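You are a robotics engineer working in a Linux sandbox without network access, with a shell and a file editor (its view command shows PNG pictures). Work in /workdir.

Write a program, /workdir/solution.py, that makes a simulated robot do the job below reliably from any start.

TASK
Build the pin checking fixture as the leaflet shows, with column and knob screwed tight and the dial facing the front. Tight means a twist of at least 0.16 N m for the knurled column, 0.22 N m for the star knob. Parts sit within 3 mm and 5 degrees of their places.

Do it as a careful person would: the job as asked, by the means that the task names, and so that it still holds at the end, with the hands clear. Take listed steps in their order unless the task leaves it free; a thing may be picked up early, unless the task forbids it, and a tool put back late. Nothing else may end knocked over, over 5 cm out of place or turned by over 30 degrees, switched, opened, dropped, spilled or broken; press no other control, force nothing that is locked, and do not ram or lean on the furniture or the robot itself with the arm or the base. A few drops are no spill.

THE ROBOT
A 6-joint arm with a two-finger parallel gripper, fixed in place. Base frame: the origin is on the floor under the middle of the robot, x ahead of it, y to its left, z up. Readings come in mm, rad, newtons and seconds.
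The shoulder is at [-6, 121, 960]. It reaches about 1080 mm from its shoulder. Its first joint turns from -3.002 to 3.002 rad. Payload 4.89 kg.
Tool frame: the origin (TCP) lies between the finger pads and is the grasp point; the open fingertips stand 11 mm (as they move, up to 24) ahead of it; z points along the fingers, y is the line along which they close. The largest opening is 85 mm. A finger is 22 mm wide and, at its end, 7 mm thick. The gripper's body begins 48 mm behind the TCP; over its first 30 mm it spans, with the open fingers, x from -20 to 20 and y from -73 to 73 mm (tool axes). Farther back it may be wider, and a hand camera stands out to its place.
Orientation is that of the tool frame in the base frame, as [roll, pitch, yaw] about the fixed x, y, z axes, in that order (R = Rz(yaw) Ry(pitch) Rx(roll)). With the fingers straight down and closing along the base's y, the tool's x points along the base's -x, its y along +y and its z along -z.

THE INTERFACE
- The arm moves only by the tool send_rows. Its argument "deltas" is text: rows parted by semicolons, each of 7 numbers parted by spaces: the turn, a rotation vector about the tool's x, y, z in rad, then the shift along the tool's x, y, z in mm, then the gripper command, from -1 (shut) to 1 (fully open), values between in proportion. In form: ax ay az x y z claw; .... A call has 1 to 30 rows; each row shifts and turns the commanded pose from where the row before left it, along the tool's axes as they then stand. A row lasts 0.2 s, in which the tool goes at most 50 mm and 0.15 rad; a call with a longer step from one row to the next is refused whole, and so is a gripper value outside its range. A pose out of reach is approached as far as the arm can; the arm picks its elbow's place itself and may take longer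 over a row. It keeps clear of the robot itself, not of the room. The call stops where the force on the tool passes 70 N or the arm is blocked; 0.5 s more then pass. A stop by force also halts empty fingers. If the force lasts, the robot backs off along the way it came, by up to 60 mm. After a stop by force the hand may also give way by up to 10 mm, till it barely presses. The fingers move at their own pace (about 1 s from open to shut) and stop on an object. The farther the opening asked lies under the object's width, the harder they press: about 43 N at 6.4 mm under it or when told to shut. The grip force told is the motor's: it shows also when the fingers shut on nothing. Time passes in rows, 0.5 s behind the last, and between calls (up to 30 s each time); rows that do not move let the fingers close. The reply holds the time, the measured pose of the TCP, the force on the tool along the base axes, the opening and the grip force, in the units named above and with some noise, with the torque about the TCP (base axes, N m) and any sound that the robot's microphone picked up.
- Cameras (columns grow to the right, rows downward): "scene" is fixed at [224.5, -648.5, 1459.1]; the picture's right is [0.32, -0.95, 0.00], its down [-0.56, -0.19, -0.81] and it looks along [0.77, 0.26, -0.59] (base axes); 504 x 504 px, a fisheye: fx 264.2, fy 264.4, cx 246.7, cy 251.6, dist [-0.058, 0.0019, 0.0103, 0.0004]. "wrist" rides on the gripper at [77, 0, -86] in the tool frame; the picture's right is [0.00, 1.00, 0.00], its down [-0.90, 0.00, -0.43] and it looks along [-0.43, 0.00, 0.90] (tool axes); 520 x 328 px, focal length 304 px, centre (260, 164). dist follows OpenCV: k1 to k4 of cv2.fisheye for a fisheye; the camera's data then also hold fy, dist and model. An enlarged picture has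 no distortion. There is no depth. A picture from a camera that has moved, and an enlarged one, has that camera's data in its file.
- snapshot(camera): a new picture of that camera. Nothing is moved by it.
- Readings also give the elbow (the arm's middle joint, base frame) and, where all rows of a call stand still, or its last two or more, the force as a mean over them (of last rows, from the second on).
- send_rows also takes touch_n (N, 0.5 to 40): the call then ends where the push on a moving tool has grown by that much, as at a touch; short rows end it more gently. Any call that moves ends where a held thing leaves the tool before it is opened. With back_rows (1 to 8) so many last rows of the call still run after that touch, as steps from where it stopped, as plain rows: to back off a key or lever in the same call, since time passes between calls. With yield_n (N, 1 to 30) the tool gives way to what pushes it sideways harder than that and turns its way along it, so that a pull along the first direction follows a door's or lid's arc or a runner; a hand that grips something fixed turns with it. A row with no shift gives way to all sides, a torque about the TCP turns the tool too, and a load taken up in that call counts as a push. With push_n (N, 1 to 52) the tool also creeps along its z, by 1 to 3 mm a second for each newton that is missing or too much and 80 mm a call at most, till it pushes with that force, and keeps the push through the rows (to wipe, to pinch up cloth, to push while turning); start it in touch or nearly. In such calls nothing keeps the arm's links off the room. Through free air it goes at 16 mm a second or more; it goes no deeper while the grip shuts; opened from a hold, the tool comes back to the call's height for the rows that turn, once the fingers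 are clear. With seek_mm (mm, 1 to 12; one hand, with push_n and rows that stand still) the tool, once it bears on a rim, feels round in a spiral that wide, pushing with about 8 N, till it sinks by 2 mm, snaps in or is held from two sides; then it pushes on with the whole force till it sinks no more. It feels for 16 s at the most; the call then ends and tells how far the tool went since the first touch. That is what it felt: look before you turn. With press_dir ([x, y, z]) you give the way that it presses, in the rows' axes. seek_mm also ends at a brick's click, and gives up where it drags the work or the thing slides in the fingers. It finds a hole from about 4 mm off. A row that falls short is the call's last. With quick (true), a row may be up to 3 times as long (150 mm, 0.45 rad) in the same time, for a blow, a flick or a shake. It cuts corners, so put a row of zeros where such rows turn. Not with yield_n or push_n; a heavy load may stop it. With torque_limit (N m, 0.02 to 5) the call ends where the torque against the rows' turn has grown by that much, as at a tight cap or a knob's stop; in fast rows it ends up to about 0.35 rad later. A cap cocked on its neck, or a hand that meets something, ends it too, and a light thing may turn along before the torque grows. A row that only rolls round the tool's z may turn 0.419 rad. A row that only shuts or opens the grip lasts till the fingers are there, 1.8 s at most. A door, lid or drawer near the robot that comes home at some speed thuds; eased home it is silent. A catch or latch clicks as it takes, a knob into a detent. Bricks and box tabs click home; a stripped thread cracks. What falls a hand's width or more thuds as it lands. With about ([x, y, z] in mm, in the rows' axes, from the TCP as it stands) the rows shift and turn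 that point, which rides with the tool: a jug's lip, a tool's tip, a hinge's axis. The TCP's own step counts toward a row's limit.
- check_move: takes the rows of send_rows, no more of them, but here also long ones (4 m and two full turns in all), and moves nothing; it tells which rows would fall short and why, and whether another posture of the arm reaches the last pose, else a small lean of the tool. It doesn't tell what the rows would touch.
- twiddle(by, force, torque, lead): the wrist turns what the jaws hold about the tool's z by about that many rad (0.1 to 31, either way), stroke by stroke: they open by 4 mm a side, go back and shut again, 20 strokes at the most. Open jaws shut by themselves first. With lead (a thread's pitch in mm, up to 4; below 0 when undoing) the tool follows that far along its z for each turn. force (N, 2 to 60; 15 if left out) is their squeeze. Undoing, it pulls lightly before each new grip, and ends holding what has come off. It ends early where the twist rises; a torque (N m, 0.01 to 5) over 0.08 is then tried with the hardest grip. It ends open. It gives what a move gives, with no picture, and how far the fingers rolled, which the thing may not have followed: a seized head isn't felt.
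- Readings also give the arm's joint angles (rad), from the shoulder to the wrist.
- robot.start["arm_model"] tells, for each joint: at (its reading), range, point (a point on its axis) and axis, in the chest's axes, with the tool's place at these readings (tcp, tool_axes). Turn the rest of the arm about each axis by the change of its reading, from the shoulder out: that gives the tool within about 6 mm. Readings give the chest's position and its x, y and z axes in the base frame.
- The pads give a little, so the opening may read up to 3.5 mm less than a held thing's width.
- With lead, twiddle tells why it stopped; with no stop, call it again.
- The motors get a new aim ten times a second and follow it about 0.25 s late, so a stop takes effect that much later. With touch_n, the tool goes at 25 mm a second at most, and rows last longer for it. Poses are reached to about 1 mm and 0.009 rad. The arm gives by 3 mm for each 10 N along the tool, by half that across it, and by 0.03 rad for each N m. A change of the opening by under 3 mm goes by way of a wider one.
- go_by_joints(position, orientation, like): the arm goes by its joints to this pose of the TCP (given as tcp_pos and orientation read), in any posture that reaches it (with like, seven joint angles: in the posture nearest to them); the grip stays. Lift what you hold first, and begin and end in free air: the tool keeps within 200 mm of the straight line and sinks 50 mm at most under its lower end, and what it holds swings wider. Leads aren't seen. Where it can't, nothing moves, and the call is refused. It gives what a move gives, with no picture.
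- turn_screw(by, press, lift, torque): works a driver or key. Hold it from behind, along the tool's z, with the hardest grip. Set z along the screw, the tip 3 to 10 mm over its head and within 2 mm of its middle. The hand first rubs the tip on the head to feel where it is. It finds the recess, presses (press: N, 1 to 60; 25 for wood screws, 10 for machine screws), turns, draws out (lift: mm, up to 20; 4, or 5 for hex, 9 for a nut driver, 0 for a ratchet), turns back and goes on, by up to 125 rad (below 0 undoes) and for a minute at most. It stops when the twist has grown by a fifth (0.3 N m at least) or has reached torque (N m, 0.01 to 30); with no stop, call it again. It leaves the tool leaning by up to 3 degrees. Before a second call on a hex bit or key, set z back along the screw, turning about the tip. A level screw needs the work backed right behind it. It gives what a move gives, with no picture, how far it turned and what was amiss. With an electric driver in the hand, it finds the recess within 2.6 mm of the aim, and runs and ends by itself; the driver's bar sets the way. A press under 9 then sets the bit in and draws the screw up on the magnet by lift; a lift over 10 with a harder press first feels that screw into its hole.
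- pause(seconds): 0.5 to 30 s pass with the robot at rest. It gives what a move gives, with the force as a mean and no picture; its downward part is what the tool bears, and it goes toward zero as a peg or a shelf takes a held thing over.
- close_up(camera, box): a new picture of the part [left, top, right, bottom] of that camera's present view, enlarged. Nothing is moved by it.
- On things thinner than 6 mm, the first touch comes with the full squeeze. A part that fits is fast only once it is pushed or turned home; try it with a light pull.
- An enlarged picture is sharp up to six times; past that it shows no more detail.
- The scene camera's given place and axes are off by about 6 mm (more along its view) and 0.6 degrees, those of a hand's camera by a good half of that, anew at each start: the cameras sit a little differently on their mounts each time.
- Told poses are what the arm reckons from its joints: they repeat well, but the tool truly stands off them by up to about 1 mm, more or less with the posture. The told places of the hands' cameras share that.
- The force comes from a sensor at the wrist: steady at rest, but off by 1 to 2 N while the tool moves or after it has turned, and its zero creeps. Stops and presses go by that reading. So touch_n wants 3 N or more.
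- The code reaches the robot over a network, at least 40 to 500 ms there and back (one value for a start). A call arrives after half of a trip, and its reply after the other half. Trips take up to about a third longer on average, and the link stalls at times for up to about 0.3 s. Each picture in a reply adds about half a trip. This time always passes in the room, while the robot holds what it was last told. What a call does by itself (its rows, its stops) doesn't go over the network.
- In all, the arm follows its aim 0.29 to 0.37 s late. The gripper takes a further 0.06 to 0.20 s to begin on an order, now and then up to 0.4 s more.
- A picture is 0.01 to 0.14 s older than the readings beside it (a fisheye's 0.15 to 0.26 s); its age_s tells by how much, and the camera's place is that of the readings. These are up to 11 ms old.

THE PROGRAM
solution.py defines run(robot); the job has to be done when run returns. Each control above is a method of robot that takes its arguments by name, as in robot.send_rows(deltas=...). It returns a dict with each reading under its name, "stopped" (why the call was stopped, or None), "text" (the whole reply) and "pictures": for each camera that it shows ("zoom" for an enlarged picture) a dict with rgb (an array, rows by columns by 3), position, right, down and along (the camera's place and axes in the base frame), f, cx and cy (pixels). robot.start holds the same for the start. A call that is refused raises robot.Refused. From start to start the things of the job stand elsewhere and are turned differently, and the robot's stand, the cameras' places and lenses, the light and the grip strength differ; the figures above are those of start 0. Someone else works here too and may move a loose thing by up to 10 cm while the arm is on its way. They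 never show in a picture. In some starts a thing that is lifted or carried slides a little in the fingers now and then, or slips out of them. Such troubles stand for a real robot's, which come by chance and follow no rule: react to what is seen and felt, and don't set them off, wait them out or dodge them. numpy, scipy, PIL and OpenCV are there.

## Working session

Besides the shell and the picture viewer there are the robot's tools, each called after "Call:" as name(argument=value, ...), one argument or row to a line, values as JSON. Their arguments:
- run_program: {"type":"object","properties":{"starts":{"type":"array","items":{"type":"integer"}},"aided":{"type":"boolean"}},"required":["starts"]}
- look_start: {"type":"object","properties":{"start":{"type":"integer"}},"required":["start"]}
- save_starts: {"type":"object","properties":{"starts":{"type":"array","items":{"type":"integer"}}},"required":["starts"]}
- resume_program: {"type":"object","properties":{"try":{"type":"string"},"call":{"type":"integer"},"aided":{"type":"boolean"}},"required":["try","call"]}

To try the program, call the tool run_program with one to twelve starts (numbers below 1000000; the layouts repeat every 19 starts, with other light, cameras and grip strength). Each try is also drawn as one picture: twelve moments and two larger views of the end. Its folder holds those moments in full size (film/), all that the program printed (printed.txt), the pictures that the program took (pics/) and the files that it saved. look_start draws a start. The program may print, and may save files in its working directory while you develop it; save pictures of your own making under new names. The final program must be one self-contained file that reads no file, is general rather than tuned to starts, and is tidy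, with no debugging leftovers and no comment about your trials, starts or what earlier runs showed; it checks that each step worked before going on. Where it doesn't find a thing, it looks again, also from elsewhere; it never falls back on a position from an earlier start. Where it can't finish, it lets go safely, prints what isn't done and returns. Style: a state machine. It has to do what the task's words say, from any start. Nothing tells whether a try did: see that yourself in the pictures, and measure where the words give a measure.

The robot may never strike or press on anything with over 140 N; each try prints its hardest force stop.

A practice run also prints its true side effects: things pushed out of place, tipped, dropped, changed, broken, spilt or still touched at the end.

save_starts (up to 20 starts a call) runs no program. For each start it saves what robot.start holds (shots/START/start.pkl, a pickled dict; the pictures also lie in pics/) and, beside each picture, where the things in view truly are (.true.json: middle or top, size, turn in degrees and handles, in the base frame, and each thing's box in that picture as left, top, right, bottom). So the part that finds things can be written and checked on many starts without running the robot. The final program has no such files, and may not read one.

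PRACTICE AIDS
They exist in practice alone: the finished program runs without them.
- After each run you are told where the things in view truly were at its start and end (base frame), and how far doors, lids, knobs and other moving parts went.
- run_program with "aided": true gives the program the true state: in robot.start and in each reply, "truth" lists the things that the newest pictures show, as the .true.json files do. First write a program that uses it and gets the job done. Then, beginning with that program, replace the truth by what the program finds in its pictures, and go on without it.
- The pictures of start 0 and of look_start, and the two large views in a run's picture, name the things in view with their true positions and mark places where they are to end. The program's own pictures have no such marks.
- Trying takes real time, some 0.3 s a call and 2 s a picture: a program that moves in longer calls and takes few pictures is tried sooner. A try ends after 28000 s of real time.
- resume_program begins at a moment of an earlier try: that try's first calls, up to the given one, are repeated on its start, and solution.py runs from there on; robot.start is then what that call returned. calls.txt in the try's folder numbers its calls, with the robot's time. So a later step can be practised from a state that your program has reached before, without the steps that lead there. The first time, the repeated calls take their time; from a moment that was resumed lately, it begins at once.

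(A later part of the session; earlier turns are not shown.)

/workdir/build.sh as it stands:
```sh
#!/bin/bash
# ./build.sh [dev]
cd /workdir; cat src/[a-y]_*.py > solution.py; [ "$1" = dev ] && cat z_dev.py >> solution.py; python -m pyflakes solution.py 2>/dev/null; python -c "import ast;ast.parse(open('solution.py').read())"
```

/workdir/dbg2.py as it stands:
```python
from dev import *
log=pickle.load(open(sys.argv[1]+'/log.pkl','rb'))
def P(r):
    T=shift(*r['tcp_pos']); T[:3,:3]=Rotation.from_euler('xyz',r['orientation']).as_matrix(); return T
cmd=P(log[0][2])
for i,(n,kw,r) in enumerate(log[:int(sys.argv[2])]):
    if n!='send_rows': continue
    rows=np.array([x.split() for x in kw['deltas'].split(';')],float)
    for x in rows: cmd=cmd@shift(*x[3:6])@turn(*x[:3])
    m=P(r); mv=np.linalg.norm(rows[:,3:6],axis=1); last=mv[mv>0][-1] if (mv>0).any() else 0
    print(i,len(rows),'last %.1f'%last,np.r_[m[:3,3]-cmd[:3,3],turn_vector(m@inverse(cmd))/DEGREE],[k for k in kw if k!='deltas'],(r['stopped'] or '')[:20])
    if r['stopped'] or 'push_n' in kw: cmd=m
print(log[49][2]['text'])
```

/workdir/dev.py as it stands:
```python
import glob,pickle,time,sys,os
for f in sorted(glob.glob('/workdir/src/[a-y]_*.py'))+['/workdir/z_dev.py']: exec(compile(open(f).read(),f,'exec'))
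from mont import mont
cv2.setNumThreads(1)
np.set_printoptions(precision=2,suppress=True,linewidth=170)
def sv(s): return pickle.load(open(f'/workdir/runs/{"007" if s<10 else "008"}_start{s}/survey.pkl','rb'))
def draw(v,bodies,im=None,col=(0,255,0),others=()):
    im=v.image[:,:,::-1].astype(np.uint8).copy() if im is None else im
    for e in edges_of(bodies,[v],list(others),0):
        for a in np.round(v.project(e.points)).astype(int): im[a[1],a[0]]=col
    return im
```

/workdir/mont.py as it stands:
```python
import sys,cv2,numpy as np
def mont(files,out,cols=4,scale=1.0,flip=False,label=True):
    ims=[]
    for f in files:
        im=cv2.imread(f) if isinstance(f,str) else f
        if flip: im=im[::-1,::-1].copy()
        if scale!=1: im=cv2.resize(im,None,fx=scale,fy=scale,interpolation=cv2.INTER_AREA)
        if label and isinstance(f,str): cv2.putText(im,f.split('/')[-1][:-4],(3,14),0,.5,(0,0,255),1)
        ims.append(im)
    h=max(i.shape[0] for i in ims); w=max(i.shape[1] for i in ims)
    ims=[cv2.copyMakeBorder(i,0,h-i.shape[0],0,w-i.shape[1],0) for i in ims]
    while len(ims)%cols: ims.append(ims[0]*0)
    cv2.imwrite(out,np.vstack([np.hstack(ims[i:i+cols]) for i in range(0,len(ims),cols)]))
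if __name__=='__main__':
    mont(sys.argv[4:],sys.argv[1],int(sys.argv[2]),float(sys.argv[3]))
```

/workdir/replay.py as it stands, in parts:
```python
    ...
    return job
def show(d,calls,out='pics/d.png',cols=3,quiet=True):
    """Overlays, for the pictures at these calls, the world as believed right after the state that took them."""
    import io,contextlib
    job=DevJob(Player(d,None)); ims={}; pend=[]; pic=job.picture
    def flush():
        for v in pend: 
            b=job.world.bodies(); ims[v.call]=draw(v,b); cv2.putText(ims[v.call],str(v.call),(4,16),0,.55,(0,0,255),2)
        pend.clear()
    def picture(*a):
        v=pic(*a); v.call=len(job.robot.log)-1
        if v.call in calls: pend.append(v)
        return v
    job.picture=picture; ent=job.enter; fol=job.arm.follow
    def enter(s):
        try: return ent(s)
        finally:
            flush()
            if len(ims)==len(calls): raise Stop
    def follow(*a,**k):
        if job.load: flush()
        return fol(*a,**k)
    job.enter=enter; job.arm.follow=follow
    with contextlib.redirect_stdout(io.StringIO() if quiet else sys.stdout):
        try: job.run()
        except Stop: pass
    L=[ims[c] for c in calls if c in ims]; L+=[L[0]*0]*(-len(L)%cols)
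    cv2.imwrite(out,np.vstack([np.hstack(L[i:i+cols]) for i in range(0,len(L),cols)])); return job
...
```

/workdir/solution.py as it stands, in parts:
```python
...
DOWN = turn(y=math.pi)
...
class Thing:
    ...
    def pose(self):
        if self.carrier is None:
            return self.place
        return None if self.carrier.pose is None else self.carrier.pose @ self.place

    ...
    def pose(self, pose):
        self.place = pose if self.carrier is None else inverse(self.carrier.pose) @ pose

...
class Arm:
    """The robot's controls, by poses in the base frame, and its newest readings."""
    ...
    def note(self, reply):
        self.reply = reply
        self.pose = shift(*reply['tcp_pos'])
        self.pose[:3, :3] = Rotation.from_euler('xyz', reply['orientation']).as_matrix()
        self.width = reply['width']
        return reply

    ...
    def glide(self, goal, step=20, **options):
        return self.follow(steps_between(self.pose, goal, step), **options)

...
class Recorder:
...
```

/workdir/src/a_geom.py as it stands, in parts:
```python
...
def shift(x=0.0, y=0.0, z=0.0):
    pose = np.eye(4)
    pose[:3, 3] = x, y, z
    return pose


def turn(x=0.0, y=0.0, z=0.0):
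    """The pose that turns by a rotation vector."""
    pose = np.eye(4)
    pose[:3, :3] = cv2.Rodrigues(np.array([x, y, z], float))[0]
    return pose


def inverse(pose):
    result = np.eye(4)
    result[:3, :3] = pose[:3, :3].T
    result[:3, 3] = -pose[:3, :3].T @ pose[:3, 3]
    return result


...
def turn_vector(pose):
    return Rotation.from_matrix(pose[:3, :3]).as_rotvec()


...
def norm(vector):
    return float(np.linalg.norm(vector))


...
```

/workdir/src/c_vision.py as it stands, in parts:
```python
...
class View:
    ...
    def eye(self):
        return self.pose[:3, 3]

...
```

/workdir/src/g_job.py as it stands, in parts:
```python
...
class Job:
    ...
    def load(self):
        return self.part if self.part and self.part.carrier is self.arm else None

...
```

```bash
cd /workdir && OMP_NUM_THREADS=1 python dbg2.py runs/015_start6 200 | cut -c1-120
```

```text
1 1 last 0.0 [0. 0. 0. 0. 0. 0.] [] 
2 9 last 3.4 [ 0.4  -0.4  -0.1  -0.2  -0.09  0.13] [] 
5 15 last 3.3 [ 0.49 -0.83 -0.09  0.01  0.09  0.16] [] 
8 6 last 3.4 [ 0.02 -0.89 -0.01  0.16  0.25 -0.14] [] 
11 6 last 3.5 [ 0.3  -0.22  0.27 -0.15  0.   -0.03] [] 
14 14 last 3.4 [ 0.67  0.17 -0.27  0.07 -0.03  0.01] [] 
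17 6 last 3.4 [ 0.68  0.04  0.14 -0.25 -0.16 -0.11] [] 
20 18 last 3.1 [ 0.03 -0.43 -0.14 -0.01 -0.05  0.06] [] 
22 17 last 0.2 [ 0.36 -0.24  0.36  0.1  -0.08  0.29] [] 
24 17 last 0.1 [-0.03 -0.49  0.58  0.27 -0.    0.2 ] [] 
26 5 last 3.4 [ 0.15 -0.87  0.76  0.28  0.21  0.18] [] 
28 17 last 0.0 [ 0.5  -1.4   0.95 -0.12 -0.09  0.05] [] 
30 17 last 0.1 [ 0.77 -1.19  0.87 -0.17 -0.   -0.07] [] 
32 21 last 2.4 [ 0.04 -0.78  0.87  0.17  0.08 -0.02] [] 
34 5 last 3.3 [ 0.03 -0.78  1.14 -0.16  0.18  0.03] [] 
36 13 last 1.7 [ 0.02 -1.1   0.84  0.12  0.07 -0.12] [] 
38 3 last 0.0 [ 0.02 -1.1   0.94  0.11  0.13 -0.01] [] 
39 4 last 3.1 [-0.31 -1.15  1.36 -0.03  0.18 -0.27] [] 
40 13 last 3.8 [ 0.08 -1.09  0.78 -0.22 -0.17 -0.02] ['touch_n'] 
41 3 last 0.0 [ 0.08 -1.09  0.88  0.31 -0.11 -0.02] [] 
43 7 last 4.3 [-0.   -1.31  0.28  0.31 -0.11 -0.02] [] 
44 17 last 3.2 [ 0.26 -1.69  0.59  0.08 -0.04 -0.13] [] 
46 11 last 2.7 [ 0.07 -1.27  0.33 -0.08  0.22 -0.33] [] 
49 5 last 3.7 [-0.15 -1.11  0.79 -0.03 -0.12 -0.24] [] 
50 10 last 1.4 [ 0.39 -1.68  4.98  0.06 -0.06 -0.09] ['touch_n'] stopped in row 9: th
51 6 last 0.0 [ 0.   0.3 -0.8  0.   0.   0. ] ['push_n', 'press_dir'] 
52 3 last 0.0 [0.1 0.  0.  0.  0.  0. ] [] 
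53 4 last 4.0 [-0.46  0.1  -5.9  -0.    0.11 -0.  ] [] 
54 6 last 2.9 [-0.15 -0.3  -5.9  -0.    0.11 -0.  ] [] 
55 1 last 0.0 [-0.15 -0.2  -6.    0.    0.    0.  ] [] 
56 3 last 3.4 [-0.2   0.02 -6.2   0.03  0.17 -0.  ] [] 
58 13 last 1.0 [-0.53 -0.25 -6.39 -0.01  0.15 -0.22] [] 
60 20 last 2.7 [-0.57  0.4  -5.21  0.18 -0.14 -0.22] [] 
62 15 last 3.2 [-0.75 -0.13 -5.22  0.17  0.01  0.03] [] 
64 14 last 1.5 [-1.27  0.21 -5.69 -0.03  0.08  0.07] [] 
66 3 last 0.0 [-1.27  0.11 -5.59 -0.03  0.08 -0.04] [] 
67 4 last 3.0 [-0.87  0.01 -5.49 -0.24  0.18 -0.31] [] 
68 13 last 3.8 [-0.98 -0.17 -6.19  0.01  0.31 -0.07] ['touch_n'] 
69 3 last 0.0 [-0.68 -0.07 -6.19  0.09 -0.03 -0.07] [] 
71 7 last 4.3 [-0.87 -0.08 -6.79  0.09  0.09 -0.07] [] 
72 11 last 3.2 [-0.85 -0.15 -6.49  0.18  0.04 -0.2 ] [] 
74 11 last 2.7 [-0.76 -0.29 -6.54  0.28 -0.07 -0.34] [] 
77 5 last 3.8 [-0.71 -1.2  -6.6   0.22 -0.15 -0.35] [] 
78 10 last 1.4 [-0.61 -1.41  2.69  0.1   0.02  0.03] ['touch_n'] stopped in row 6: th
79 11 last 0.0 [-0.1  -1.   -4.7   0.8  -0.28 -0.11] ['push_n', 'seek_mm', 'press_dir'] stopped in row 11: i
80 5 last 1.1 [-0.    0.1   4.59  0.    0.    0.  ] ['touch_n'] stopped in row 5: th
81 6 last 0.0 [ 0.2   0.1  -0.3  -0.06 -0.   -0.  ] ['push_n', 'press_dir'] 
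82 3 last 0.0 [0.1  0.   0.1  0.11 0.   0.  ] [] 
83 4 last 4.0 [-0.04  0.11 -6.1   0.11  0.    0.  ] [] 
84 6 last 2.9 [ 0.04  0.13 -5.39  0.11  0.    0.  ] [] 
85 1 last 0.0 [ 0.04  0.13 -5.49  0.11  0.    0.  ] [] 
86 3 last 2.8 [ 0.36 -0.25 -6.42  0.2   0.12  0.  ] [] 
88 13 last 1.0 [ 0.06 -0.23 -6.05  0.22  0.23 -0.23] [] 
90 19 last 3.4 [ 0.52 -0.2  -5.3   0.09 -0.1  -0.29] [] 
92 8 last 3.2 [-0.48 -0.24 -5.44  0.14  0.28  0.16] [] 
94 13 last 1.3 [ 0.23  0.27 -4.8   0.29  0.16 -0.16] [] 
96 3 last 0.0 [ 0.23  0.27 -4.8   0.29  0.16 -0.16] [] 
97 4 last 3.2 [ 0.09  0.3  -5.56  0.15  0.1  -0.07] [] 
98 13 last 3.7 [-0.65  0.23 -5.52  0.02  0.05  0.02] ['touch_n'] 
99 3 last 0.0 [-0.65  0.23 -5.42  0.02  0.05  0.02] [] 
101 7 last 4.3 [-0.03  0.05 -5.82  0.02  0.05  0.02] [] 
102 14 last 2.6 [-0.17 -0.54 -5.64 -0.11  0.11 -0.17] [] 
104 11 last 2.7 [-0.23  0.31 -5.44  0.01  0.11 -0.01] [] 
107 5 last 3.8 [-0.74  0.07 -5.8  -0.17  0.24  0.16] [] 
108 14 last 1.5 [-0.71 -0.11  8.86  0.07  0.38 -0.13] ['touch_n'] stopped in row 6: th
109 11 last 0.0 [ -0.1   -3.   -14.6    2.66  -1.13   0.22] ['push_n', 'seek_mm', 'press_dir'] stopped in row 11: i
110 2 last 0.1 [ 0.   -0.1   0.07  0.11 -0.03  0.  ] ['touch_n'] 
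111 6 last 0.0 [ 0.4  -0.   -1.23 -0.06  0.01 -0.  ] ['push_n', 'press_dir'] 
112 3 last 0.0 [ 0.   -0.1   0.1   0.11 -0.03  0.  ] [] 
113 4 last 4.0 [-0.47 -0.43 -5.67  0.11 -0.03  0.  ] [] 
114 6 last 2.9 [ 0.04 -0.54 -6.14  0.11 -0.03  0.  ] [] 
115 1 last 0.0 [ 0.04 -0.54 -6.14  0.11 -0.03  0.  ] [] 
116 3 last 3.1 [-0.38 -0.16 -5.79  0.2  -0.05  0.  ] [] 
118 13 last 1.1 [-0.03 -0.24 -5.62  0.11  0.02 -0.09] [] 
120 15 last 3.4 [-0.06 -0.59 -5.45  0.06  0.18 -0.06] [] 
122 10 last 3.0 [-0.13 -0.31 -5.38  0.3   0.04  0.06] [] 
124 13 last 2.4 [-0.11 -0.68 -5.37  0.06 -0.04  0.02] [] 
126 3 last 0.0 [-0.01 -0.68 -5.27  0.06 -0.04  0.02] [] 
127 4 last 3.1 [ 0.19 -0.18 -5.03 -0.18 -0.18 -0.16] [] 
128 13 last 3.8 [ 0.4   0.08 -5.08  0.02 -0.26  0.13] ['touch_n'] 
129 3 last 0.0 [ 0.4   0.08 -4.88  0.02 -0.26  0.13] [] 
131 7 last 4.3 [ 0.22 -0.03 -4.78  0.02 -0.26  0.13] [] 
132 28 last 3.5 [-0.16 -0.41 -5.85  0.09 -0.06  0.15] [] 
134 9 last 2.7 [ 0.21 -0.73 -5.57  0.11  0.13 -0.01] [] 
137 5 last 3.8 [ 0.33 -0.38 -5.59  0.08 -0.03  0.16] [] 
138 8 last 1.4 [-0.32 -0.6  -4.58  0.1  -0.28 -0.28] ['touch_n'] 
139 3 last 0.0 [-0.22 -0.9  -5.58  0.1  -0.28 -0.28] [] 
140 5 last 3.0 [ 0.16 -0.33 -5.98  0.1  -0.28 -0.28] [] 
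141 6 last 2.9 [ 0.16 -0.71 -6.05  0.1  -0.28 -0.28] [] 
142 1 last 0.0 [ 0.16 -0.61 -6.15  0.1  -0.28 -0.28] [] 
143 6 last 2.3 [-0.13 -1.19 -6.34  0.27 -0.07  0.12] [] 
145 13 last 0.9 [-0.08 -0.36 -5.96  0.31  0.09 -0.28] [] 
147 8 last 3.5 [ 0.02 -0.69 -5.29 -0.07  0.18 -0.17] [] 
149 6 last 3.4 [-0.17 -1.   -5.38 -0.03  0.21  0.19] [] 
151 13 last 3.1 [-0.23 -0.72 -5.77 -0.   -0.05 -0.29] [] 
153 3 last 0.0 [-0.23 -0.72 -5.67 -0.06 -0.04 -0.17] [] 
154 4 last 3.0 [-0.17 -0.77 -5.28 -0.03 -0.25 -0.21] [] 
155 20 last 4.0 [ 0.6  -0.25 -6.3   0.01  0.06 -0.24] ['touch_n'] 
156 3 last 0.0 [ 0.7  -0.35 -6.    0.01  0.06 -0.24] [] 
158 7 last 4.3 [ 1.11 -0.05 -6.2   0.01  0.06 -0.24] [] 
159 27 last 3.3 [ 0.46 -0.95 -6.67 -0.07 -0.2  -0.37] [] 
161 9 last 3.0 [ 0.34  0.05 -6.76  0.07 -0.34 -0.2 ] [] 
164 5 last 3.6 [ 0.1  -0.3  -6.43  0.19  0.02 -0.13] [] 
165 12 last 1.0 [ 0.58 -0.22 -5.8   0.31 -0.09 -0.06] ['touch_n'] stopped in row 12: t
168 3 last 0.0 [  0.5    0.2   -4.6   -0.48   0.43 -17.76] [] 
169 5 last 3.0 [  0.49   0.07  -4.9   -0.48   0.43 -17.76] [] 
170 8 last 3.0 [  0.82   0.86  -4.12  -0.48   0.43 -17.76] [] 
171 1 last 0.0 [  0.72   0.86  -4.32  -0.48   0.43 -17.76] [] 
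172 3 last 2.8 [ -0.09   3.87  -4.22  -0.62   0.56 -17.76] [] 
174 13 last 1.0 [  2.92   2.01  -5.21  -0.82   0.45 -17.88] [] 
176 19 last 2.9 [-50.28   6.29  -2.91  -0.76   0.28 -17.93] [] 
178 5 last 3.2 [-47.95  -7.57  -3.11  -0.52   0.51 -17.84] [] 
180 13 last 2.4 [-49.9  -15.34  -3.33  -0.62   0.72 -17.78] [] 
182 3 last 0.0 [-49.9  -15.34  -3.33  -0.67   0.73 -17.67] [] 
183 4 last 3.1 [-49.2  -15.71  -2.9   -0.73   0.42 -17.55] [] 
184 13 last 3.8 [-50.55 -15.72  -3.35  -0.76   0.21 -17.95] ['touch_n'] 
185 3 last 0.0 [-50.25 -15.82  -3.25  -0.94   0.54 -17.95] [] 
187 7 last 4.3 [-49.49 -15.25  -3.64  -0.92   0.66 -17.95] [] 
188 20 last 3.4 [  3.01  -8.01  -5.4   -0.68   0.54 -18.11] [] 
190 11 last 2.7 [  2.66  -8.97  -5.31  -0.47   0.26 -17.83] [] 
193 5 last 3.9 [  3.05  -8.92  -4.89  -0.79   0.36 -18.01] [] 
194 17 last 1.4 [  2.26  -9.57  14.73  -0.6    0.49 -17.63] ['touch_n'] stopped in row 6: th
195 11 last 0.0 [-2.1  -0.5  -1.7  -0.16 -0.37  0.75] ['push_n', 'seek_mm', 'press_dir'] 
196 13 last 1.5 [ 0.4   0.3  17.91 -0.18  0.22 -0.91] ['touch_n'] stopped in row 4: th
197 6 last 0.0 [-0.2   0.2  -0.4   0.23 -0.24 -0.01] ['push_n', 'press_dir'] 
198 3 last 0.0 [0. 0. 0. 0. 0. 0.] [] 
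199 5 last 3.0 [-0.54 -0.08 -6.5  -0.03  0.54  0.01] [] 
time: 106.8
tcp_pos: [556.1, 127.2, 802.0]
orientation: [3.133, 0.002, -3.135]
wrist_force: [0.8, -3.2, -1.1]
mean force: [0.74, -2.91, -1.35]
wrist_torque: [0.43, 0.13, 0.01]
width: 11.8
finger_force: 24.0
joint angles: [-0.017, 0.375, 0.0, 2.115, 2.492, 1.562, -0.026]
elbow: [216.1, 3.8, 1356.0]
joints allow a turn about the tool's z of: [2.967, -2.967]
chest position: [0.2, -0.0, 959.8]
chest axes: [[1.0, 0.0, 0.0], [0.0, 1.0, 0.0], [0.0, 0.0, 1.0]]
```

```bash
cd /workdir && cat motion_dev.py | head -30; cat > dbg7.py <<'EOF'
from dev import *
log=pickle.load(open(sys.argv[1]+'/log.pkl','rb'))
def P(r):
    T=shift(*r['tcp_pos']); T[:3,:3]=Rotation.from_euler('xyz',r['orientation']).as_matrix(); return T
prev=P(log[0][2])
for i,(n,kw,r) in enumerate(log[:int(sys.argv[2])]):
    if n!='send_rows': continue
    rows=np.array([x.split() for x in kw['deltas'].split(';')],float)
    c=np.eye(4)
    for x in rows: c=c@shift(*x[3:6])@turn(*x[:3])
    m=inverse(prev)@P(r); prev=P(r)
    if norm(turn_vector(c))<0.03: print(i,len(rows),'cmd',c[:3,3],turn_vector(c)*1000,'got',m[:3,3],turn_vector(m)*1000,r['orientation'])
EOF
OMP_NUM_THREADS=1 python dbg7.py runs/015_start6 165 | cut -c1-170
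```

```text
import numpy as np, cv2, pickle, time, json
from scipy.spatial.transform import Rotation as Rot
np.set_printoptions(precision=2,suppress=True)
def Rm(o): return Rot.from_euler('xyz',o).as_matrix()
def down(yaw,tilt=0):
    c,s=np.cos(yaw),np.sin(yaw)
    return np.array([[c,-s,0],[s,c,0],[0,0,1]])@np.diag([-1.,1,-1])@Rot.from_rotvec([0,-np.radians(tilt),0]).as_matrix()
class Arm:
    def __init__(s,robot):
        s.r=robot; s.take(robot.start); s.g=1
    def take(s,r):
        s.last=r; s.p=np.array(r['tcp_pos'],float); s.R=Rm(r['orientation']); return r
    def move(s,p=None,R=None,g=None,step=45,astep=.14,still=0,**kw):
        R=s.R if R is None else R
        p=s.p if p is None else np.array(p,float)
        if g is not None: s.g=g
        rv=Rot.from_matrix(s.R.T@R).as_rotvec()
        n=int(max(1,np.ceil(np.linalg.norm(p-s.p)/step),np.ceil(np.linalg.norm(rv)/astep)))
        d=(p-s.p)/n; rows=[]; Rc=s.R
        for i in range(n):
            rows.append(' '.join('%.5f'%v for v in [*(rv/n),*(Rc.T@d),s.g])); Rc=Rc@Rot.from_rotvec(rv/n).as_matrix()
        rows+=['0 0 0 0 0 0 %f'%s.g]*still
        for i in range(0,len(rows),30):
            s.take(s.r.send_rows(deltas=';'.join(rows[i:i+30]),**kw))
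            if s.last['stopped']: break
        return s.last
    def zoom(s,name,P,sz):
        cam=s.p+s.R@np.array([77,0,-86.]); d=s.R.T@(np.array(P)-cam)
        z=d@[-.43,0,.903]; u=260+304*d[1]/z; v=164+304*(d@[-.903,0,-.43])/z
        h=min(164,max(27.4,sz/2*304/z)); w=h*520/328
1 1 cmd [0. 0. 0.] [0. 0. 0.] got [0. 0. 0.] [0. 0. 0.] [3.142, 0.0, 3.141]
5 15 cmd [ -0.25 430.24  -1.55] [-3.71  1.91  1.28] got [ -1.01 429.79  -3.24] [-7.19  5.    0.  ] [3.138, -0.178, -3.14]
14 14 cmd [   1.4  -431.18    2.83] [-4.33  3.58  3.67] got [   1.22 -430.78    4.58] [-8.21  3.    3.88] [3.138, 0.245, -3.142]
26 5 cmd [ 1.89 -0.33 80.38] [-3.21 -0.24 -0.42] got [ 1.37  0.25 80.2 ] [-0.   -2.    0.01] [-3.138, 0.0, 0.991]
38 3 cmd [0. 0. 0.] [0. 0. 0.] got [ 0.   0.  -0.1] [ 1.01  0.   -2.  ] [3.14, -0.005, 1.901]
39 4 cmd [ 0.15 -0.51 24.82] [ 1.6  -4.99 -3.6 ] got [ 0.14 -0.8  24.4 ] [ 3.18 -7.    1.  ] [-3.14, 0.002, 1.9]
40 13 cmd [ 0.1   0.36 45.42] [-1.56  2.04 -4.56] got [ 0.02  0.89 46.  ] [-6.22 -2.99 -9.  ] [3.137, 0.005, 1.909]
41 3 cmd [0. 0. 0.] [0. 0. 0.] got [-0.   0.  -0.1] [-2.    9.    0.05] [3.135, -0.004, 1.909]
43 7 cmd [  0.08   0.2  -26.  ] [0. 0. 0.] got [  0.01   0.13 -25.4 ] [0. 0. 0.] [3.135, -0.004, 1.909]
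46 11 cmd [-0.14 -0.23 97.04] [-3.69 -2.61 -3.6 ] got [ 0.11  0.06 97.3 ] [-1.  2. -0.] [-3.142, -0.007, -3.134]
49 5 cmd [-0.95 -0.29 11.06] [-7.35 -2.97  2.64] got [-0.77 -0.11 10.59] [-8.19 -9.    0.96] [3.133, 0.002, -3.135]
50 10 cmd [ 0.35 -0.34 13.09] [1.57 5.89 2.65] got [-0.18 -0.88  8.89] [-0.    7.    0.06] [3.133, -0.005, -3.135]
51 6 cmd [0. 0. 0.] [0. 0. 0.] got [-0.01  0.29  0.8 ] [0. 0. 0.] [3.133, -0.005, -3.135]
52 3 cmd [0. 0. 0.] [0. 0. 0.] got [-0.1 -0.  -0. ] [0. 0. 0.] [3.133, -0.005, -3.135]
53 4 cmd [  0.   0. -12.] [0. 0. 0.] got [ 0.53  0.06 -6.1 ] [0.   2.   0.02] [3.133, -0.007, -3.135]
54 6 cmd [  0.   0. -58.] [0. 0. 0.] got [ -0.19  -0.41 -58.01] [0. 0. 0.] [3.133, -0.007, -3.135]
55 1 cmd [0. 0. 0.] [0. 0. 0.] got [-0.   0.1  0.1] [-0.   -2.   -0.02] [3.133, -0.005, -3.135]
56 3 cmd [ 9.89  1.12 -9.25] [ 8.59 -5.   -0.03] got [ 9.94  1.34 -9.04] [ 8.   -2.   -0.01] [3.141, -0.003, -3.135]
66 3 cmd [0. 0. 0.] [0. 0. 0.] got [ 0.01 -0.1  -0.1 ] [-0.    0.01  2.  ] [-3.138, -0.002, -3.079]
67 4 cmd [-0.05 -1.03 24.2 ] [-3.59 -2.   -4.75] got [-0.47 -1.14 24.1 ] [0. 0. 0.] [-3.138, -0.002, -3.079]
68 13 cmd [ 0.33  0.28 45.1 ] [-3.6  -2.04 -4.8 ] got [ 0.3   0.29 45.8 ] [-8.17  0.   -9.  ] [3.137, -0.002, -3.07]
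69 3 cmd [0. 0. 0.] [0. 0. 0.] got [-0.31  0.08 -0.  ] [-1.   -6.   -0.03] [3.136, 0.004, -3.07]
71 7 cmd [ -0.08   0.12 -26.  ] [0. 0. 0.] got [  0.1    0.16 -25.4 ] [0.   2.   0.01] [3.136, 0.002, -3.07]
74 11 cmd [ 0.15 -0.89 97.35] [ 1.71  0.89 -2.43] got [-0.01 -1.35 97.39] [-0.   -1.   -0.01] [3.136, 0.005, -3.14]
77 5 cmd [-0.22  0.7  11.34] [-1.11  1.41 -0.18] got [-0.24 -0.26 11.4 ] [0. 0. 0.] [3.136, 0.005, -3.14]
78 10 cmd [ 0.22  0.99 12.89] [-1.07  2.   -0.44] got [0.12 0.78 3.6 ] [ 0.98  5.04 -6.97] [3.137, 0.0, -3.133]
79 11 cmd [0. 0. 0.] [0. 0. 0.] got [ 0.11 -1.02  4.7 ] [-13.99  -5.02   1.94] [3.123, 0.005, -3.135]
80 5 cmd [ 0.02 -0.09  4.59] [0. 0. 0.] got [-0.   0.1  0. ] [0. 0. 0.] [3.123, 0.005, -3.135]
81 6 cmd [0. 0. 0.] [0. 0. 0.] got [-0.2   0.09  0.3 ] [1. 0. 0.] [3.124, 0.005, -3.135]
82 3 cmd [0. 0. 0.] [0. 0. 0.] got [-0.1  0.  -0.1] [-2. -0. -0.] [3.122, 0.005, -3.135]
83 4 cmd [  0.   0. -12.] [0. 0. 0.] got [ 0.17  0.01 -5.8 ] [0. 0. 0.] [3.122, 0.005, -3.135]
84 6 cmd [  0.   0. -58.] [0. 0. 0.] got [ -0.09   0.15 -58.71] [0. 0. 0.] [3.122, 0.005, -3.135]
85 1 cmd [0. 0. 0.] [0. 0. 0.] got [ 0.  -0.   0.1] [0. 0. 0.] [3.122, 0.005, -3.135]
86 3 cmd [ 7.47  2.27 -8.13] [19.59  5.    0.05] got [ 7.15  1.89 -7.2 ] [18.    7.    0.07] [3.14, -0.002, -3.135]
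96 3 cmd [0. 0. 0.] [0. 0. 0.] got [0. 0. 0.] [0. 0. 0.] [-3.14, 0.003, -1.82]
97 4 cmd [ 0.34  0.63 25.34] [-1.6   2.99 -3.42] got [ 0.44  0.67 26.1 ] [-0.    4.99 -5.01] [-3.14, -0.002, -1.815]
98 13 cmd [-0.2   0.03 44.24] [-1.56 -2.04  1.56] got [ 0.15  0.63 44.2 ] [0. 0. 0.] [-3.14, -0.002, -1.815]
99 3 cmd [0. 0. 0.] [0. 0. 0.] got [ 0.  -0.  -0.1] [0. 0. 0.] [-3.14, -0.002, -1.815]
101 7 cmd [  0.08  -0.05 -26.  ] [0. 0. 0.] got [  0.1   -0.67 -25.6 ] [0. 0. 0.] [-3.14, -0.002, -1.815]
104 11 cmd [ 0.04 -0.14 97.2 ] [-2.97 -0.55 -4.23] got [ 0.2   0.88 97.01] [-4.98  0.06 -7.  ] [3.131, -0.003, 2.885]
107 5 cmd [-0.86 -1.31 11.33] [-3.78 -1.47  2.88] got [-0.44 -1.67 11.68] [0. 0. 0.] [3.131, -0.003, 2.885]
108 14 cmd [-0.49  0.04 18.97] [-3.53 -1.41  4.  ] got [-0.59  0.11  4.3 ] [-7.04  1.87  9.03] [3.124, -0.005, 2.876]
109 11 cmd [0. 0. 0.] [0. 0. 0.] got [-0.76 -3.18 14.54] [-49.99  -6.82  -4.29] [3.074, 0.002, 2.88]
110 2 cmd [ 0.   -0.    0.07] [0. 0. 0.] got [-0.03 -0.1  -0.01] [-2. -0.  0.] [3.072, 0.002, 2.88]
111 6 cmd [0. 0. 0.] [0. 0. 0.] got [-0.36  0.11  1.31] [ 3.  0. -0.] [3.075, 0.002, 2.88]
112 3 cmd [0. 0. 0.] [0. 0. 0.] got [-0.03 -0.09 -0.11] [-2.  0. -0.] [3.073, 0.002, 2.88]
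113 4 cmd [  0.   0. -12.] [0. 0. 0.] got [ 0.38 -0.82 -6.27] [0. 0. 0.] [3.073, 0.002, 2.88]
114 6 cmd [  0.   0. -58.] [0. 0. 0.] got [ -0.52   0.12 -57.53] [0. 0. 0.] [3.073, 0.002, 2.88]
115 1 cmd [0. 0. 0.] [0. 0. 0.] got [0. 0. 0.] [0. 0. 0.] [3.073, 0.002, 2.88]
126 3 cmd [0. 0. 0.] [0. 0. 0.] got [-0.  -0.1 -0.1] [0. 0. 0.] [-3.138, -0.265, -1.883]
127 4 cmd [-0.67  0.26 25.05] [-2.56 -3.2  -3.84] got [-1.09  0.24 24.67] [0. 0. 0.] [-3.138, -0.265, -1.883]
128 13 cmd [ 0.28  0.14 45.38] [-2.52 -3.24 -3.84] got [-0.12  0.15 45.35] [-0.86 -7.02 -8.68] [3.142, -0.258, -1.874]
129 3 cmd [0. 0. 0.] [0. 0. 0.] got [ 0.05 -0.   -0.19] [0. 0. 0.] [3.142, -0.258, -1.874]
131 7 cmd [  6.65   0.02 -25.14] [0. 0. 0.] got [  6.78   0.06 -25.2 ] [0. 0. 0.] [3.142, -0.258, -1.874]
134 9 cmd [-17.89   0.76  72.83] [-2.45 -0.41 -3.51] got [-18.24   1.06  72.44] [0. 0. 0.] [-3.138, -0.26, 1.574]
137 5 cmd [-2.93  0.1  10.89] [-2.1   0.57 -8.01] got [-2.62  0.24 11.  ] [ -4.1   0.  -11.6] [3.138, -0.26, 1.586]
138 8 cmd [-4.04 -0.3   9.08] [ 1.55 -0.34  3.38] got [-3.99 -0.96  8.04] [-4.57 -0.04  9.66] [3.136, -0.26, 1.576]
139 3 cmd [0. 0. 0.] [0. 0. 0.] got [-0.55  0.09  0.89] [0. 0. 0.] [3.136, -0.26, 1.576]
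140 5 cmd [  0.   0. -12.] [0. 0. 0.] got [  0.46   0.45 -11.46] [0. 0. 0.] [3.136, -0.26, 1.576]
141 6 cmd [  0.   0. -58.] [0. 0. 0.] got [ -0.29   0.35 -58.02] [0. 0. 0.] [3.136, -0.26, 1.576]
142 1 cmd [0. 0. 0.] [0. 0. 0.] got [ 0.07 -0.    0.12] [0. 0. 0.] [3.136, -0.26, 1.576]
153 3 cmd [0. 0. 0.] [0. 0. 0.] got [ 0.   0.  -0.1] [ 0.   -0.99 -2.  ] [3.138, -0.001, 1.426]
154 4 cmd [-0.1  -0.12 23.99] [ 3.6  -0.99 -0.66] got [-0.12 -0.07 23.6 ] [0. 0. 0.] [3.138, -0.001, 1.426]
155 20 cmd [-0.05 -0.32 75.38] [ 3.61 -0.95 -0.57] got [ 0.58  0.03 76.4 ] [ 9.19 -1.    0.  ] [-3.136, 0.0, 1.426]
156 3 cmd [0. 0. 0.] [0. 0. 0.] got [-0.08  0.11 -0.3 ] [0. 0. 0.] [-3.136, 0.0, 1.426]
158 7 cmd [ -0.    -0.12 -26.  ] [0. 0. 0.] got [  0.35   0.21 -25.8 ] [0. 0. 0.] [-3.136, 0.0, 1.426]
161 9 cmd [-0.79  1.33 82.6 ] [-4.2   3.23 -4.13] got [-0.98  2.5  82.68] [-5.03 -0.06 -7.  ] [-3.136, 0.005, -2.614]
164 5 cmd [-0.18 -0.93 10.83] [1.11 2.67 2.31] got [ 0.26 -1.09 10.51] [-4.    7.    0.97] [-3.14, -0.002, -2.615]
```

```bash
cd /workdir && cat > dbg8.py <<'EOF'
from dev import *
def P(r):
    T=shift(*r['tcp_pos']); T[:3,:3]=Rotation.from_euler('xyz',r['orientation']).as_matrix(); return T
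D=[];R=[];A=[]
for d in sys.argv[1:]:
    log=pickle.load(open(d+'/log.pkl','rb'))
    prev=P(log[0][2])
    for i,(n,kw,r) in enumerate(log):
        if 'tcp_pos' not in r: continue
        T=P(r)
        if n=='send_rows' and not r['stopped'] and 'push_n' not in kw:
            dd=T[:3,3]-prev[:3,3]; rv=turn_vector(T@inverse(prev))
            A.append(T[:3,3])
            if 2<norm(dd)<110 and norm(rv)<0.03: D.append(dd); R.append(rv)
        prev=T
D=np.array(D);R=np.array(R);A=np.array(A);print(len(D))
for ax in range(3):
    ps=np.arange(0.5,2,0.001); s=[np.cos(2*np.pi*D[:,ax]/p).mean() for p in ps]; k=np.argmax(s); print('pos',ax,'%.3f %.2f'%(ps[k],s[k]),np.sort(D[abs(D[:,ax])<4,ax]).round(1)[::2])
    s=[abs(np.exp(2j*np.pi*A[:,ax]/p).mean()) for p in np.arange(0.5,2,0.0002)]; k=np.argmax(s); print('  abs',0.5+k*0.0002,s[k])
    print('rot',np.sort(R[:,ax]*1000).round(0).astype(int))
EOF
OMP_NUM_THREADS=1 python dbg8.py runs/015_start6 runs/014_start6
```

```text
92
pos 0 1.977 0.23 [-3.6 -1.8 -0.9 -0.7 -0.7 -0.6 -0.6 -0.5 -0.5 -0.4 -0.3 -0.2 -0.2 -0.2 -0.1 -0.1 -0.1 -0.1 -0.1  0.   0.   0.   0.1  0.1  0.2  0.3  0.3  0.4  0.4  0.4  0.4  0.4  0.4
  0.5  0.5  0.6  0.7  0.7  0.8  0.9  1.1  1.8]
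  abs 1.5994000000000002 0.21391166674303164
rot [-18 -10  -9  -9  -8  -8  -8  -8  -8  -5  -5  -2  -1  -1  -1  -1  -1   0   0   0   0   0   0   0   0   0   0   0   0   0   0   0   0   0   0   0   0   0   0   0   0   0
   0   0   0   0   0   0   0   0   0   0   0   0   0   0   0   0   0   0   0   0   0   0   0   0   0   0   0   0   0   1   1   1   1   1   1   1   2   2   4   5   8   8
   8   8   8   9   9  10  11  18]
pos 1 1.266 0.38 [-3.8 -2.5 -1.6 -1.3 -1.2 -1.2 -1.1 -0.9 -0.8 -0.6 -0.4 -0.3 -0.2 -0.2 -0.2 -0.1 -0.1 -0.1 -0.1 -0.1 -0.1 -0.1  0.   0.   0.   0.   0.1  0.1  0.2  0.2  0.2  0.2  0.3
  0.3  0.3  0.5  0.7  0.8  1.   1.2  1.5  1.7  2.1]
  abs 1.3357999999999999 0.23358470218159175
rot [-11 -10 -10  -9  -9  -8  -7  -7  -6  -6  -4  -4  -2  -2  -1  -1  -1  -1   0   0   0   0   0   0   0   0   0   0   0   0   0   0   0   0   0   0   0   0   0   0   0   0
   0   0   0   0   0   0   0   0   0   0   0   0   0   0   0   0   0   0   0   0   0   0   0   1   1   1   1   1   1   1   1   1   1   1   1   1   2   2   2   2   2   2
   2   3   7   8   8   8   9   9]
pos 2 1.430 0.28 [-2.]
  abs 0.5522 0.1888458804812465
rot [-18 -11 -10  -9  -9  -9  -8  -8  -2  -1  -1  -1   0   0   0   0   0   0   0   0   0   0   0   0   0   0   0   0   0   0   0   0   0   0   0   0   0   0   0   0   0   0
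   0   0   0   0   0   0   0   0   0   0   0   0   0   0   0   0   0   0   0   0   0   0   0   0   0   0   0   0   0   0   0   0   0   0   0   2   4   5   7   7   8   8
   8   9   9   9   9   9  10  14]
```

```bash
cd /workdir && for r in 009 010 011 012 013; do echo == $r; wc -l runs/${r}_start6/calls.txt; head -c 1500 runs/${r}_start6/printed.txt; echo; done | cut -c1-160 | head -120
```

```text
== 009
12 runs/009_start6/calls.txt

== 010
79 runs/010_start6/calls.txt
roll 0.07911600260826493 [0.079, 0.178, 0.0, 1.656, 1.833, 1.571, 0.079] 0.17710999006679728
[[ 1.00000e-03  9.03000e-01  4.30000e-01  5.24200e+02]
 [ 1.00000e+00 -0.00000e+00 -1.00000e-03  1.76981e+02]
 [-0.00000e+00  4.30000e-01 -9.03000e-01  1.12050e+03]
 [ 0.00000e+00  0.00000e+00  0.00000e+00  1.00000e+00]] {'position': array([ 523.9,  176.3, 1120.3]), 'right': array([-1.e-04,  1.e+00, -8.e-04]), 'down': array
go None 1.83 1.36
{'stopped': None, 'text': "would fall short: row 22, 23, 24, 25, 26, 27, 28, 29 (row 22: the arm would meet the robot's body; short by 4.0 mm and 0.0 rad; no cl
-0.7 770 r 270.0 q2 0.03 span 144 would fall short: row 22, 23, 24, 25, 26, 27, 28, 29 (row 22: the arm would meet the robot's body; short by 4.
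-0.7 850 r 220.0 q2 -0.66 span 152 would fall short: row 27, 28, 29 (row 27: the arm would meet the robot's body; short by 9.0 mm and 0.035 rad; 
-0.7 930 r 200.0 q2 -0.93 span 217 would fall short: row 29 (row 29:
== 011
41 runs/011_start6/calls.txt
go    [ 0.1   0.2  -0.3  -0.09  0.02 -0.06]
still [ 0.1   0.4  -0.3  -0.2   0.05  0.06]
still [ 0.1   0.4  -0.3  -0.2   0.05  0.06]
corr  [ 0.1  -0.7   0.6   0.35  0.09  0.06]
corr  [-0.3   0.4  -0.7  -0.2   0.05 -0.06]
corr  [-0.1   0.5   0.7  -0.2   0.05 -0.06]
corr  [-0.1  -0.3  -0.1   0.26 -0.3   0.06]
corr  [-0.1  -0.3  -0.1   0.26 -0.3   0.06]
go    [ 1.29 -0.3  -1.5  -0.18  0.46  0.06]
still [ 1.39 -0.4  -1.6  -0.18  0.46  0.06]
still [ 1.39 -0.4  -1.5  -0.18  0.46  0.06]
corr  [-0.11  0.7  -0.8  -0.23 -0.05  0.  ]
corr  [ 0.09 -0.6   0.5   0.3   0.02  0.06]
corr  [-0.01  0.6   0.8  -0.15 -0.09 -0.46]
corr  [-0.11 -0.4  -0.4  -0.17 -0.03  0.06]
corr  [-0.11 -0.5  -0.4   0.3   0.02  0.06]
go    [ 0.27  0.1   0.1  -0.06 -0.07 -0.06]
still [ 0.27  0.2   0.1  -0.06 -0.07 -0.06]
still [ 0.37  0.2   0.1  -0.06 -0.07 -0.06]
corr  [ 0.37  0.2   0.1  -0.06 -0.07 -0.06]
corr  [ 0.37  0.2   0.1  -0.06 -0.07 -0.06]
corr  [-0.53  0.2   0.2  -0.05  0.3   0.28]
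corr  [-0.03 -0.7   0.2  -0.01 -0.11 -0.  ]
corr  [-0.13 -0.    0.   -0.06 -0.07 -0.  ]
step 0.3 [0. 0. 0. 0. 0. 0.]
step 0.3 [0. 0. 0. 0. 0. 0.]
step 0.3 [1.  0.2 0.1 0.  0.  0. ]
step 0.3 [1.  0.1 0.1 0.  0.  0. ]
step 0.3 [1.  0.1 0.1 0.  0.  0. ]
step -0.3 [1.  0.1 0.1 0.  0.  0. ]
step -0.3 [1.  0.1 0.1 0.  0.  0. ]
step -0.3 [1.  0.1 0.1 0.  0.  0. ]
step -0.3 [0.1 0.2 0.1 0.  0.  0. ]
step -0.3 [0.1 0.3 0.1 0.  0.  0. ]
step -0.3 [0.1 0.3 0.1 0.  0.  0. ]
step -0.3 [0.1 0.3 0.1 0.  0.  0. ]
down [-0.8  0.1 -8.4  0.   0.
== 012
Traceback (most recent call last):
  File "solution.py", line 1559, in run
    job.run()
    ~~~~~~~^^
  File "solution.py", line 1196, in run
    state = self.enter(state)
  File "solution.py", line 1510, in enter
    print('>>', state.__name__, self.part.name if self.part else '', 'call', len(self.robot.log) - 1, 't=%.0f' % self.arm.reply['time'])
                                                                             ~~~^^^^^^^^^^^^^^^^
TypeError: object of type 'function' has no len()


== 013
3 runs/013_start6/calls.txt
wc: runs/012_start6/calls.txt: No such file or directory
```

```bash
cd /workdir && ./build.sh dev && cat >> solution.py <<'EOF'


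def run(robot):
    robot = Recorder(robot)
    arm = Arm(robot)
    arm.glide(shift(480, 330, 1020) @ turn(z=-0.4) @ DOWN, 40)
    cmd = [arm.pose.copy()]
    out = []
    def go(tag, d=(0, 0, 0), r=(0, 0, 0)):
        new = turn(*r) @ cmd[0]
        new[:3, 3] = cmd[0][:3, 3] + d
        step = inverse(cmd[0]) @ new
        arm.note(robot.send_rows(deltas=' '.join('%.6f' % v for v in [*turn_vector(step), *step[:3, 3], 1]) + ';0 0 0 0 0 0 1'))
        cmd[0] = new
        out.append((tag, new, arm.pose, arm.reply['joint angles']))
    for k in range(30): go('x', (0.17, 0, 0))
    for k in range(30): go('y', (0, 0.17, 0))
    for k in range(30): go('z', (0, 0, -0.17))
    for k in range(16): go('rx', r=(0.0017, 0, 0))
    for k in range(16): go('ry', r=(0, 0.0017, 0))
    for k in range(16): go('rz', r=(0, 0, 0.0017))
    go('back', r=(-0.027, -0.027, -0.027))
    rng = np.random.default_rng(0)
    for k in range(80): go('rand', rng.uniform(-6, 6, 3))
    pickle.dump(out, open('steps.pkl', 'wb'))
EOF
```

```text
(no output)
```

Call:
run_program(
  starts=[6],
)

```text
start 6: the program ran to its end; ended at 337 s after 220 calls; force stops 0; side effects: none; picture: runs/016_start6/film.png
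truly, at the start (base frame, mm): fixture base middle [594.0, 110.0, 759.0], turned -90.0 degrees; vee block middle [485.0, 22.0, 753.0], turned -86.0 degrees; vee block middle [468.0, 77.0, 753.0], turned 19.0 degrees; reference pin middle [524.0, 377.0, 763.0], turned -18.0 degrees; end stop middle [561.0, 209.0, 764.0], turned -26.0 degrees; guide rod middle [641.0, -59.0, 788.0], turned -93.0 degrees; height sleeve middle [755.0, 117.0, 750.0], turned -156.0 degrees; gauge arm middle [434.0, -77.0, 747.0], turned -157.0 degrees; thick washer middle [721.0, 39.0, 744.0], turned -54.0 degrees; brass bush middle [633.0, -292.0, 751.0], turned 110.0 degrees; dial gauge middle [723.0, -85.0, 750.0], turned 1.0 degrees; knurled column middle [739.0, 190.0, 783.0], turned 142.0 degrees; star knob middle [724.0, 279.0, 752.0], turned 87.0 degrees; pin cradle middle [524.0, 377.0, 750.0], turned -108.0 degrees; leaflet middle [892.0, 15.0, 873.0], turned -91.0 degrees; parts block middle [636.0, -138.0, 767.0], turned -93.0 degrees
truly, at the end (base frame, mm): fixture base middle [594.0, 110.0, 759.0], turned -90.0 degrees; vee block middle [485.0, 22.0, 753.0], turned -86.0 degrees; vee block middle [468.0, 77.0, 753.0], turned 19.0 degrees; reference pin middle [524.0, 377.0, 763.0], turned -18.0 degrees; end stop middle [561.0, 209.0, 764.0], turned -26.0 degrees; guide rod middle [641.0, -59.0, 788.0], turned -93.0 degrees; height sleeve middle [755.0, 117.0, 750.0], turned -156.0 degrees; gauge arm middle [434.0, -77.0, 747.0], turned -157.0 degrees; thick washer middle [721.0, 39.0, 744.0], turned -54.0 degrees; brass bush middle [633.0, -292.0, 751.0], turned 110.0 degrees; dial gauge middle [723.0, -85.0, 750.0], turned 1.0 degrees; knurled column middle [739.0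, 190.0, 783.0], turned 142.0 degrees; star knob middle [724.0, 279.0, 752.0], turned 87.0 degrees; pin cradle middle [524.0, 377.0, 750.0], turned -108.0 degrees
```

```bash
cd /workdir && cat > dbg9.py <<'EOF'
from dev import *
import matplotlib; matplotlib.use('Agg'); import matplotlib.pyplot as plt
o=pickle.load(open('runs/016_start6/steps.pkl','rb'))
E=np.array([np.r_[m[:3,3]-c[:3,3],turn_vector(m@inverse(c))*1000] for t,c,m,q in o])
M=np.array([np.r_[m[:3,3]-o[0][2][:3,3],turn_vector(m@inverse(o[0][2]))*1000] for t,c,m,q in o])
f,a=plt.subplots(4,1,figsize=(14,11))
a[0].plot(M[:139,:3],'.-');a[1].plot(M[:139,3:],'.-');a[2].plot(E[:,:3],'.-');a[3].plot(E[:,3:],'.-')
for x in a: x.grid()
plt.tight_layout();plt.savefig('pics/d.png',dpi=80)
print(E[139:].std(0),E[139:].mean(0))
EOF
OMP_NUM_THREADS=1 python dbg9.py
```

```text
Traceback (most recent call last):
  File "/workdir/dbg9.py", line 2, in <module>
    import matplotlib; matplotlib.use('Agg'); import matplotlib.pyplot as plt
    ^^^^^^^^^^^^^^^^^
ModuleNotFoundError: No module named 'matplotlib'
```

```bash
cd /workdir && cat > dbg9.py <<'EOF'
from dev import *
o=pickle.load(open('runs/016_start6/steps.pkl','rb'))
E=np.array([np.r_[m[:3,3]-c[:3,3],turn_vector(m@inverse(c))*1000] for t,c,m,q in o])
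M=np.array([np.r_[m[:3,3]-o[0][2][:3,3],turn_vector(m@inverse(o[0][2]))*1000] for t,c,m,q in o])
last=None
for i in range(139):
    if last is None or abs(M[i,:3]-last[:3]).max()>0.25 or abs(M[i,3:]-last[3:]).max()>2.5: print(i,o[i][0],M[i].round(1),o[i][2][:3,3]); last=M[i]
print(E[139:].std(0),E[139:].mean(0), E[139:].min(0), E[139:].max(0))
A=np.array([m[:3,3] for t,c,m,q in o[139:]])
for ax in range(3):
    ps=np.arange(0.5,2,0.001); s=[abs(np.exp(2j*np.pi*A[:,ax]/p).mean()) for p in ps]; k=np.argmax(s); print('  abs',ps[k],s[k])
EOF
OMP_NUM_THREADS=1 python dbg9.py
```

```text
0 x [0. 0. 0. 0. 0. 0.] [ 480.4  329.9 1020.2]
3 x [0.7 0.  0.  0.  0.  0. ] [ 481.1  329.9 1020.2]
7 x [1.8 0.2 0.  0.  0.  0. ] [ 482.2  330.1 1020.2]
11 x [2.7 0.2 0.  0.  0.  0. ] [ 483.1  330.1 1020.2]
16 x [ 3.6  0.3 -0.1  0.   0.   0. ] [ 484.   330.2 1020.1]
20 x [ 4.8  0.3 -0.1  0.   0.   0. ] [ 485.2  330.2 1020.1]
25 x [ 5.8  0.4 -0.1  0.   0.   0. ] [ 486.2  330.3 1020.1]
29 x [7.  0.3 0.1 0.  0.  0. ] [ 487.4  330.2 1020.3]
32 y [6.7 1.7 0.1 0.  0.  0. ] [ 487.1  331.6 1020.3]
37 y [6.5 2.7 0.1 0.  0.  0. ] [ 486.9  332.6 1020.3]
41 y [ 6.3  3.6 -0.1  0.   0.   0. ] [ 486.7  333.5 1020.1]
46 y [ 6.4  4.4 -0.2  0.   0.   0. ] [ 486.8  334.3 1020. ]
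50 y [ 6.5  5.6 -0.1  0.   0.   0. ] [ 486.9  335.5 1020.1]
55 y [6.2 6.4 0.1 0.  0.  0. ] [ 486.6  336.3 1020.3]
59 y [6.2 7.4 0.1 0.  0.  0. ] [ 486.6  337.3 1020.3]
62 z [ 6.2  7.5 -1.   0.   0.   0. ] [ 486.6  337.4 1019.2]
67 z [ 6.1  7.4 -2.1  0.   0.   0. ] [ 486.5  337.3 1018.1]
72 z [ 6.2  7.5 -3.   0.   0.   0. ] [ 486.6  337.4 1017.2]
77 z [ 6.4  7.7 -4.   0.   0.   0. ] [ 486.8  337.6 1016.2]
82 z [ 6.3  7.4 -5.1  0.   0.   0. ] [ 486.7  337.3 1015.1]
87 z [ 6.4  7.4 -6.   0.   0.   0. ] [ 486.8  337.3 1014.2]
91 rx [ 6.4  7.4 -6.  10.   0.1 -1. ] [ 486.8  337.3 1014.2]
96 rx [ 6.5  7.3 -6.  17.1  1.5 -0. ] [ 486.9  337.2 1014.2]
101 rx [ 6.5  7.1 -6.  26.6  0.8 -0. ] [ 486.9  337.  1014.2]
108 ry [ 6.6  7.1 -6.  34.9 10.3 -1.2] [ 487.   337.  1014.2]
113 ry [ 6.7  7.1 -5.9 34.7 20.1 -1.3] [ 487.1  337.  1014.3]
118 ry [ 5.6  7.  -6.  32.8 28.5 -1.3] [ 486.   336.9 1014.2]
126 rz [ 5.6  7.1 -6.  32.7 28.7  7.7] [ 486.   337.  1014.2]
131 rz [ 5.6  7.1 -6.  32.5 28.8 16.7] [ 486.   337.  1014.2]
136 rz [ 5.6  7.1 -6.  32.4 29.  25.7] [ 486.   337.  1014.2]
138 back [ 6.2  7.4 -6.   3.3  5.1 -4. ] [ 486.6  337.3 1014.2]
[0.3  0.26 0.27 0.   0.   0.  ] [ 0.84  1.61 -1.06  3.42  4.57 -3.82] [ 0.18  1.16 -1.9   3.42  4.57 -3.82] [ 1.4   2.16 -0.43  3.42  4.57 -3.82]
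  abs 0.6110000000000001 0.2527895595749817
  abs 0.511 0.2238447821266637
  abs 0.9970000000000004 0.40232772921855053
```

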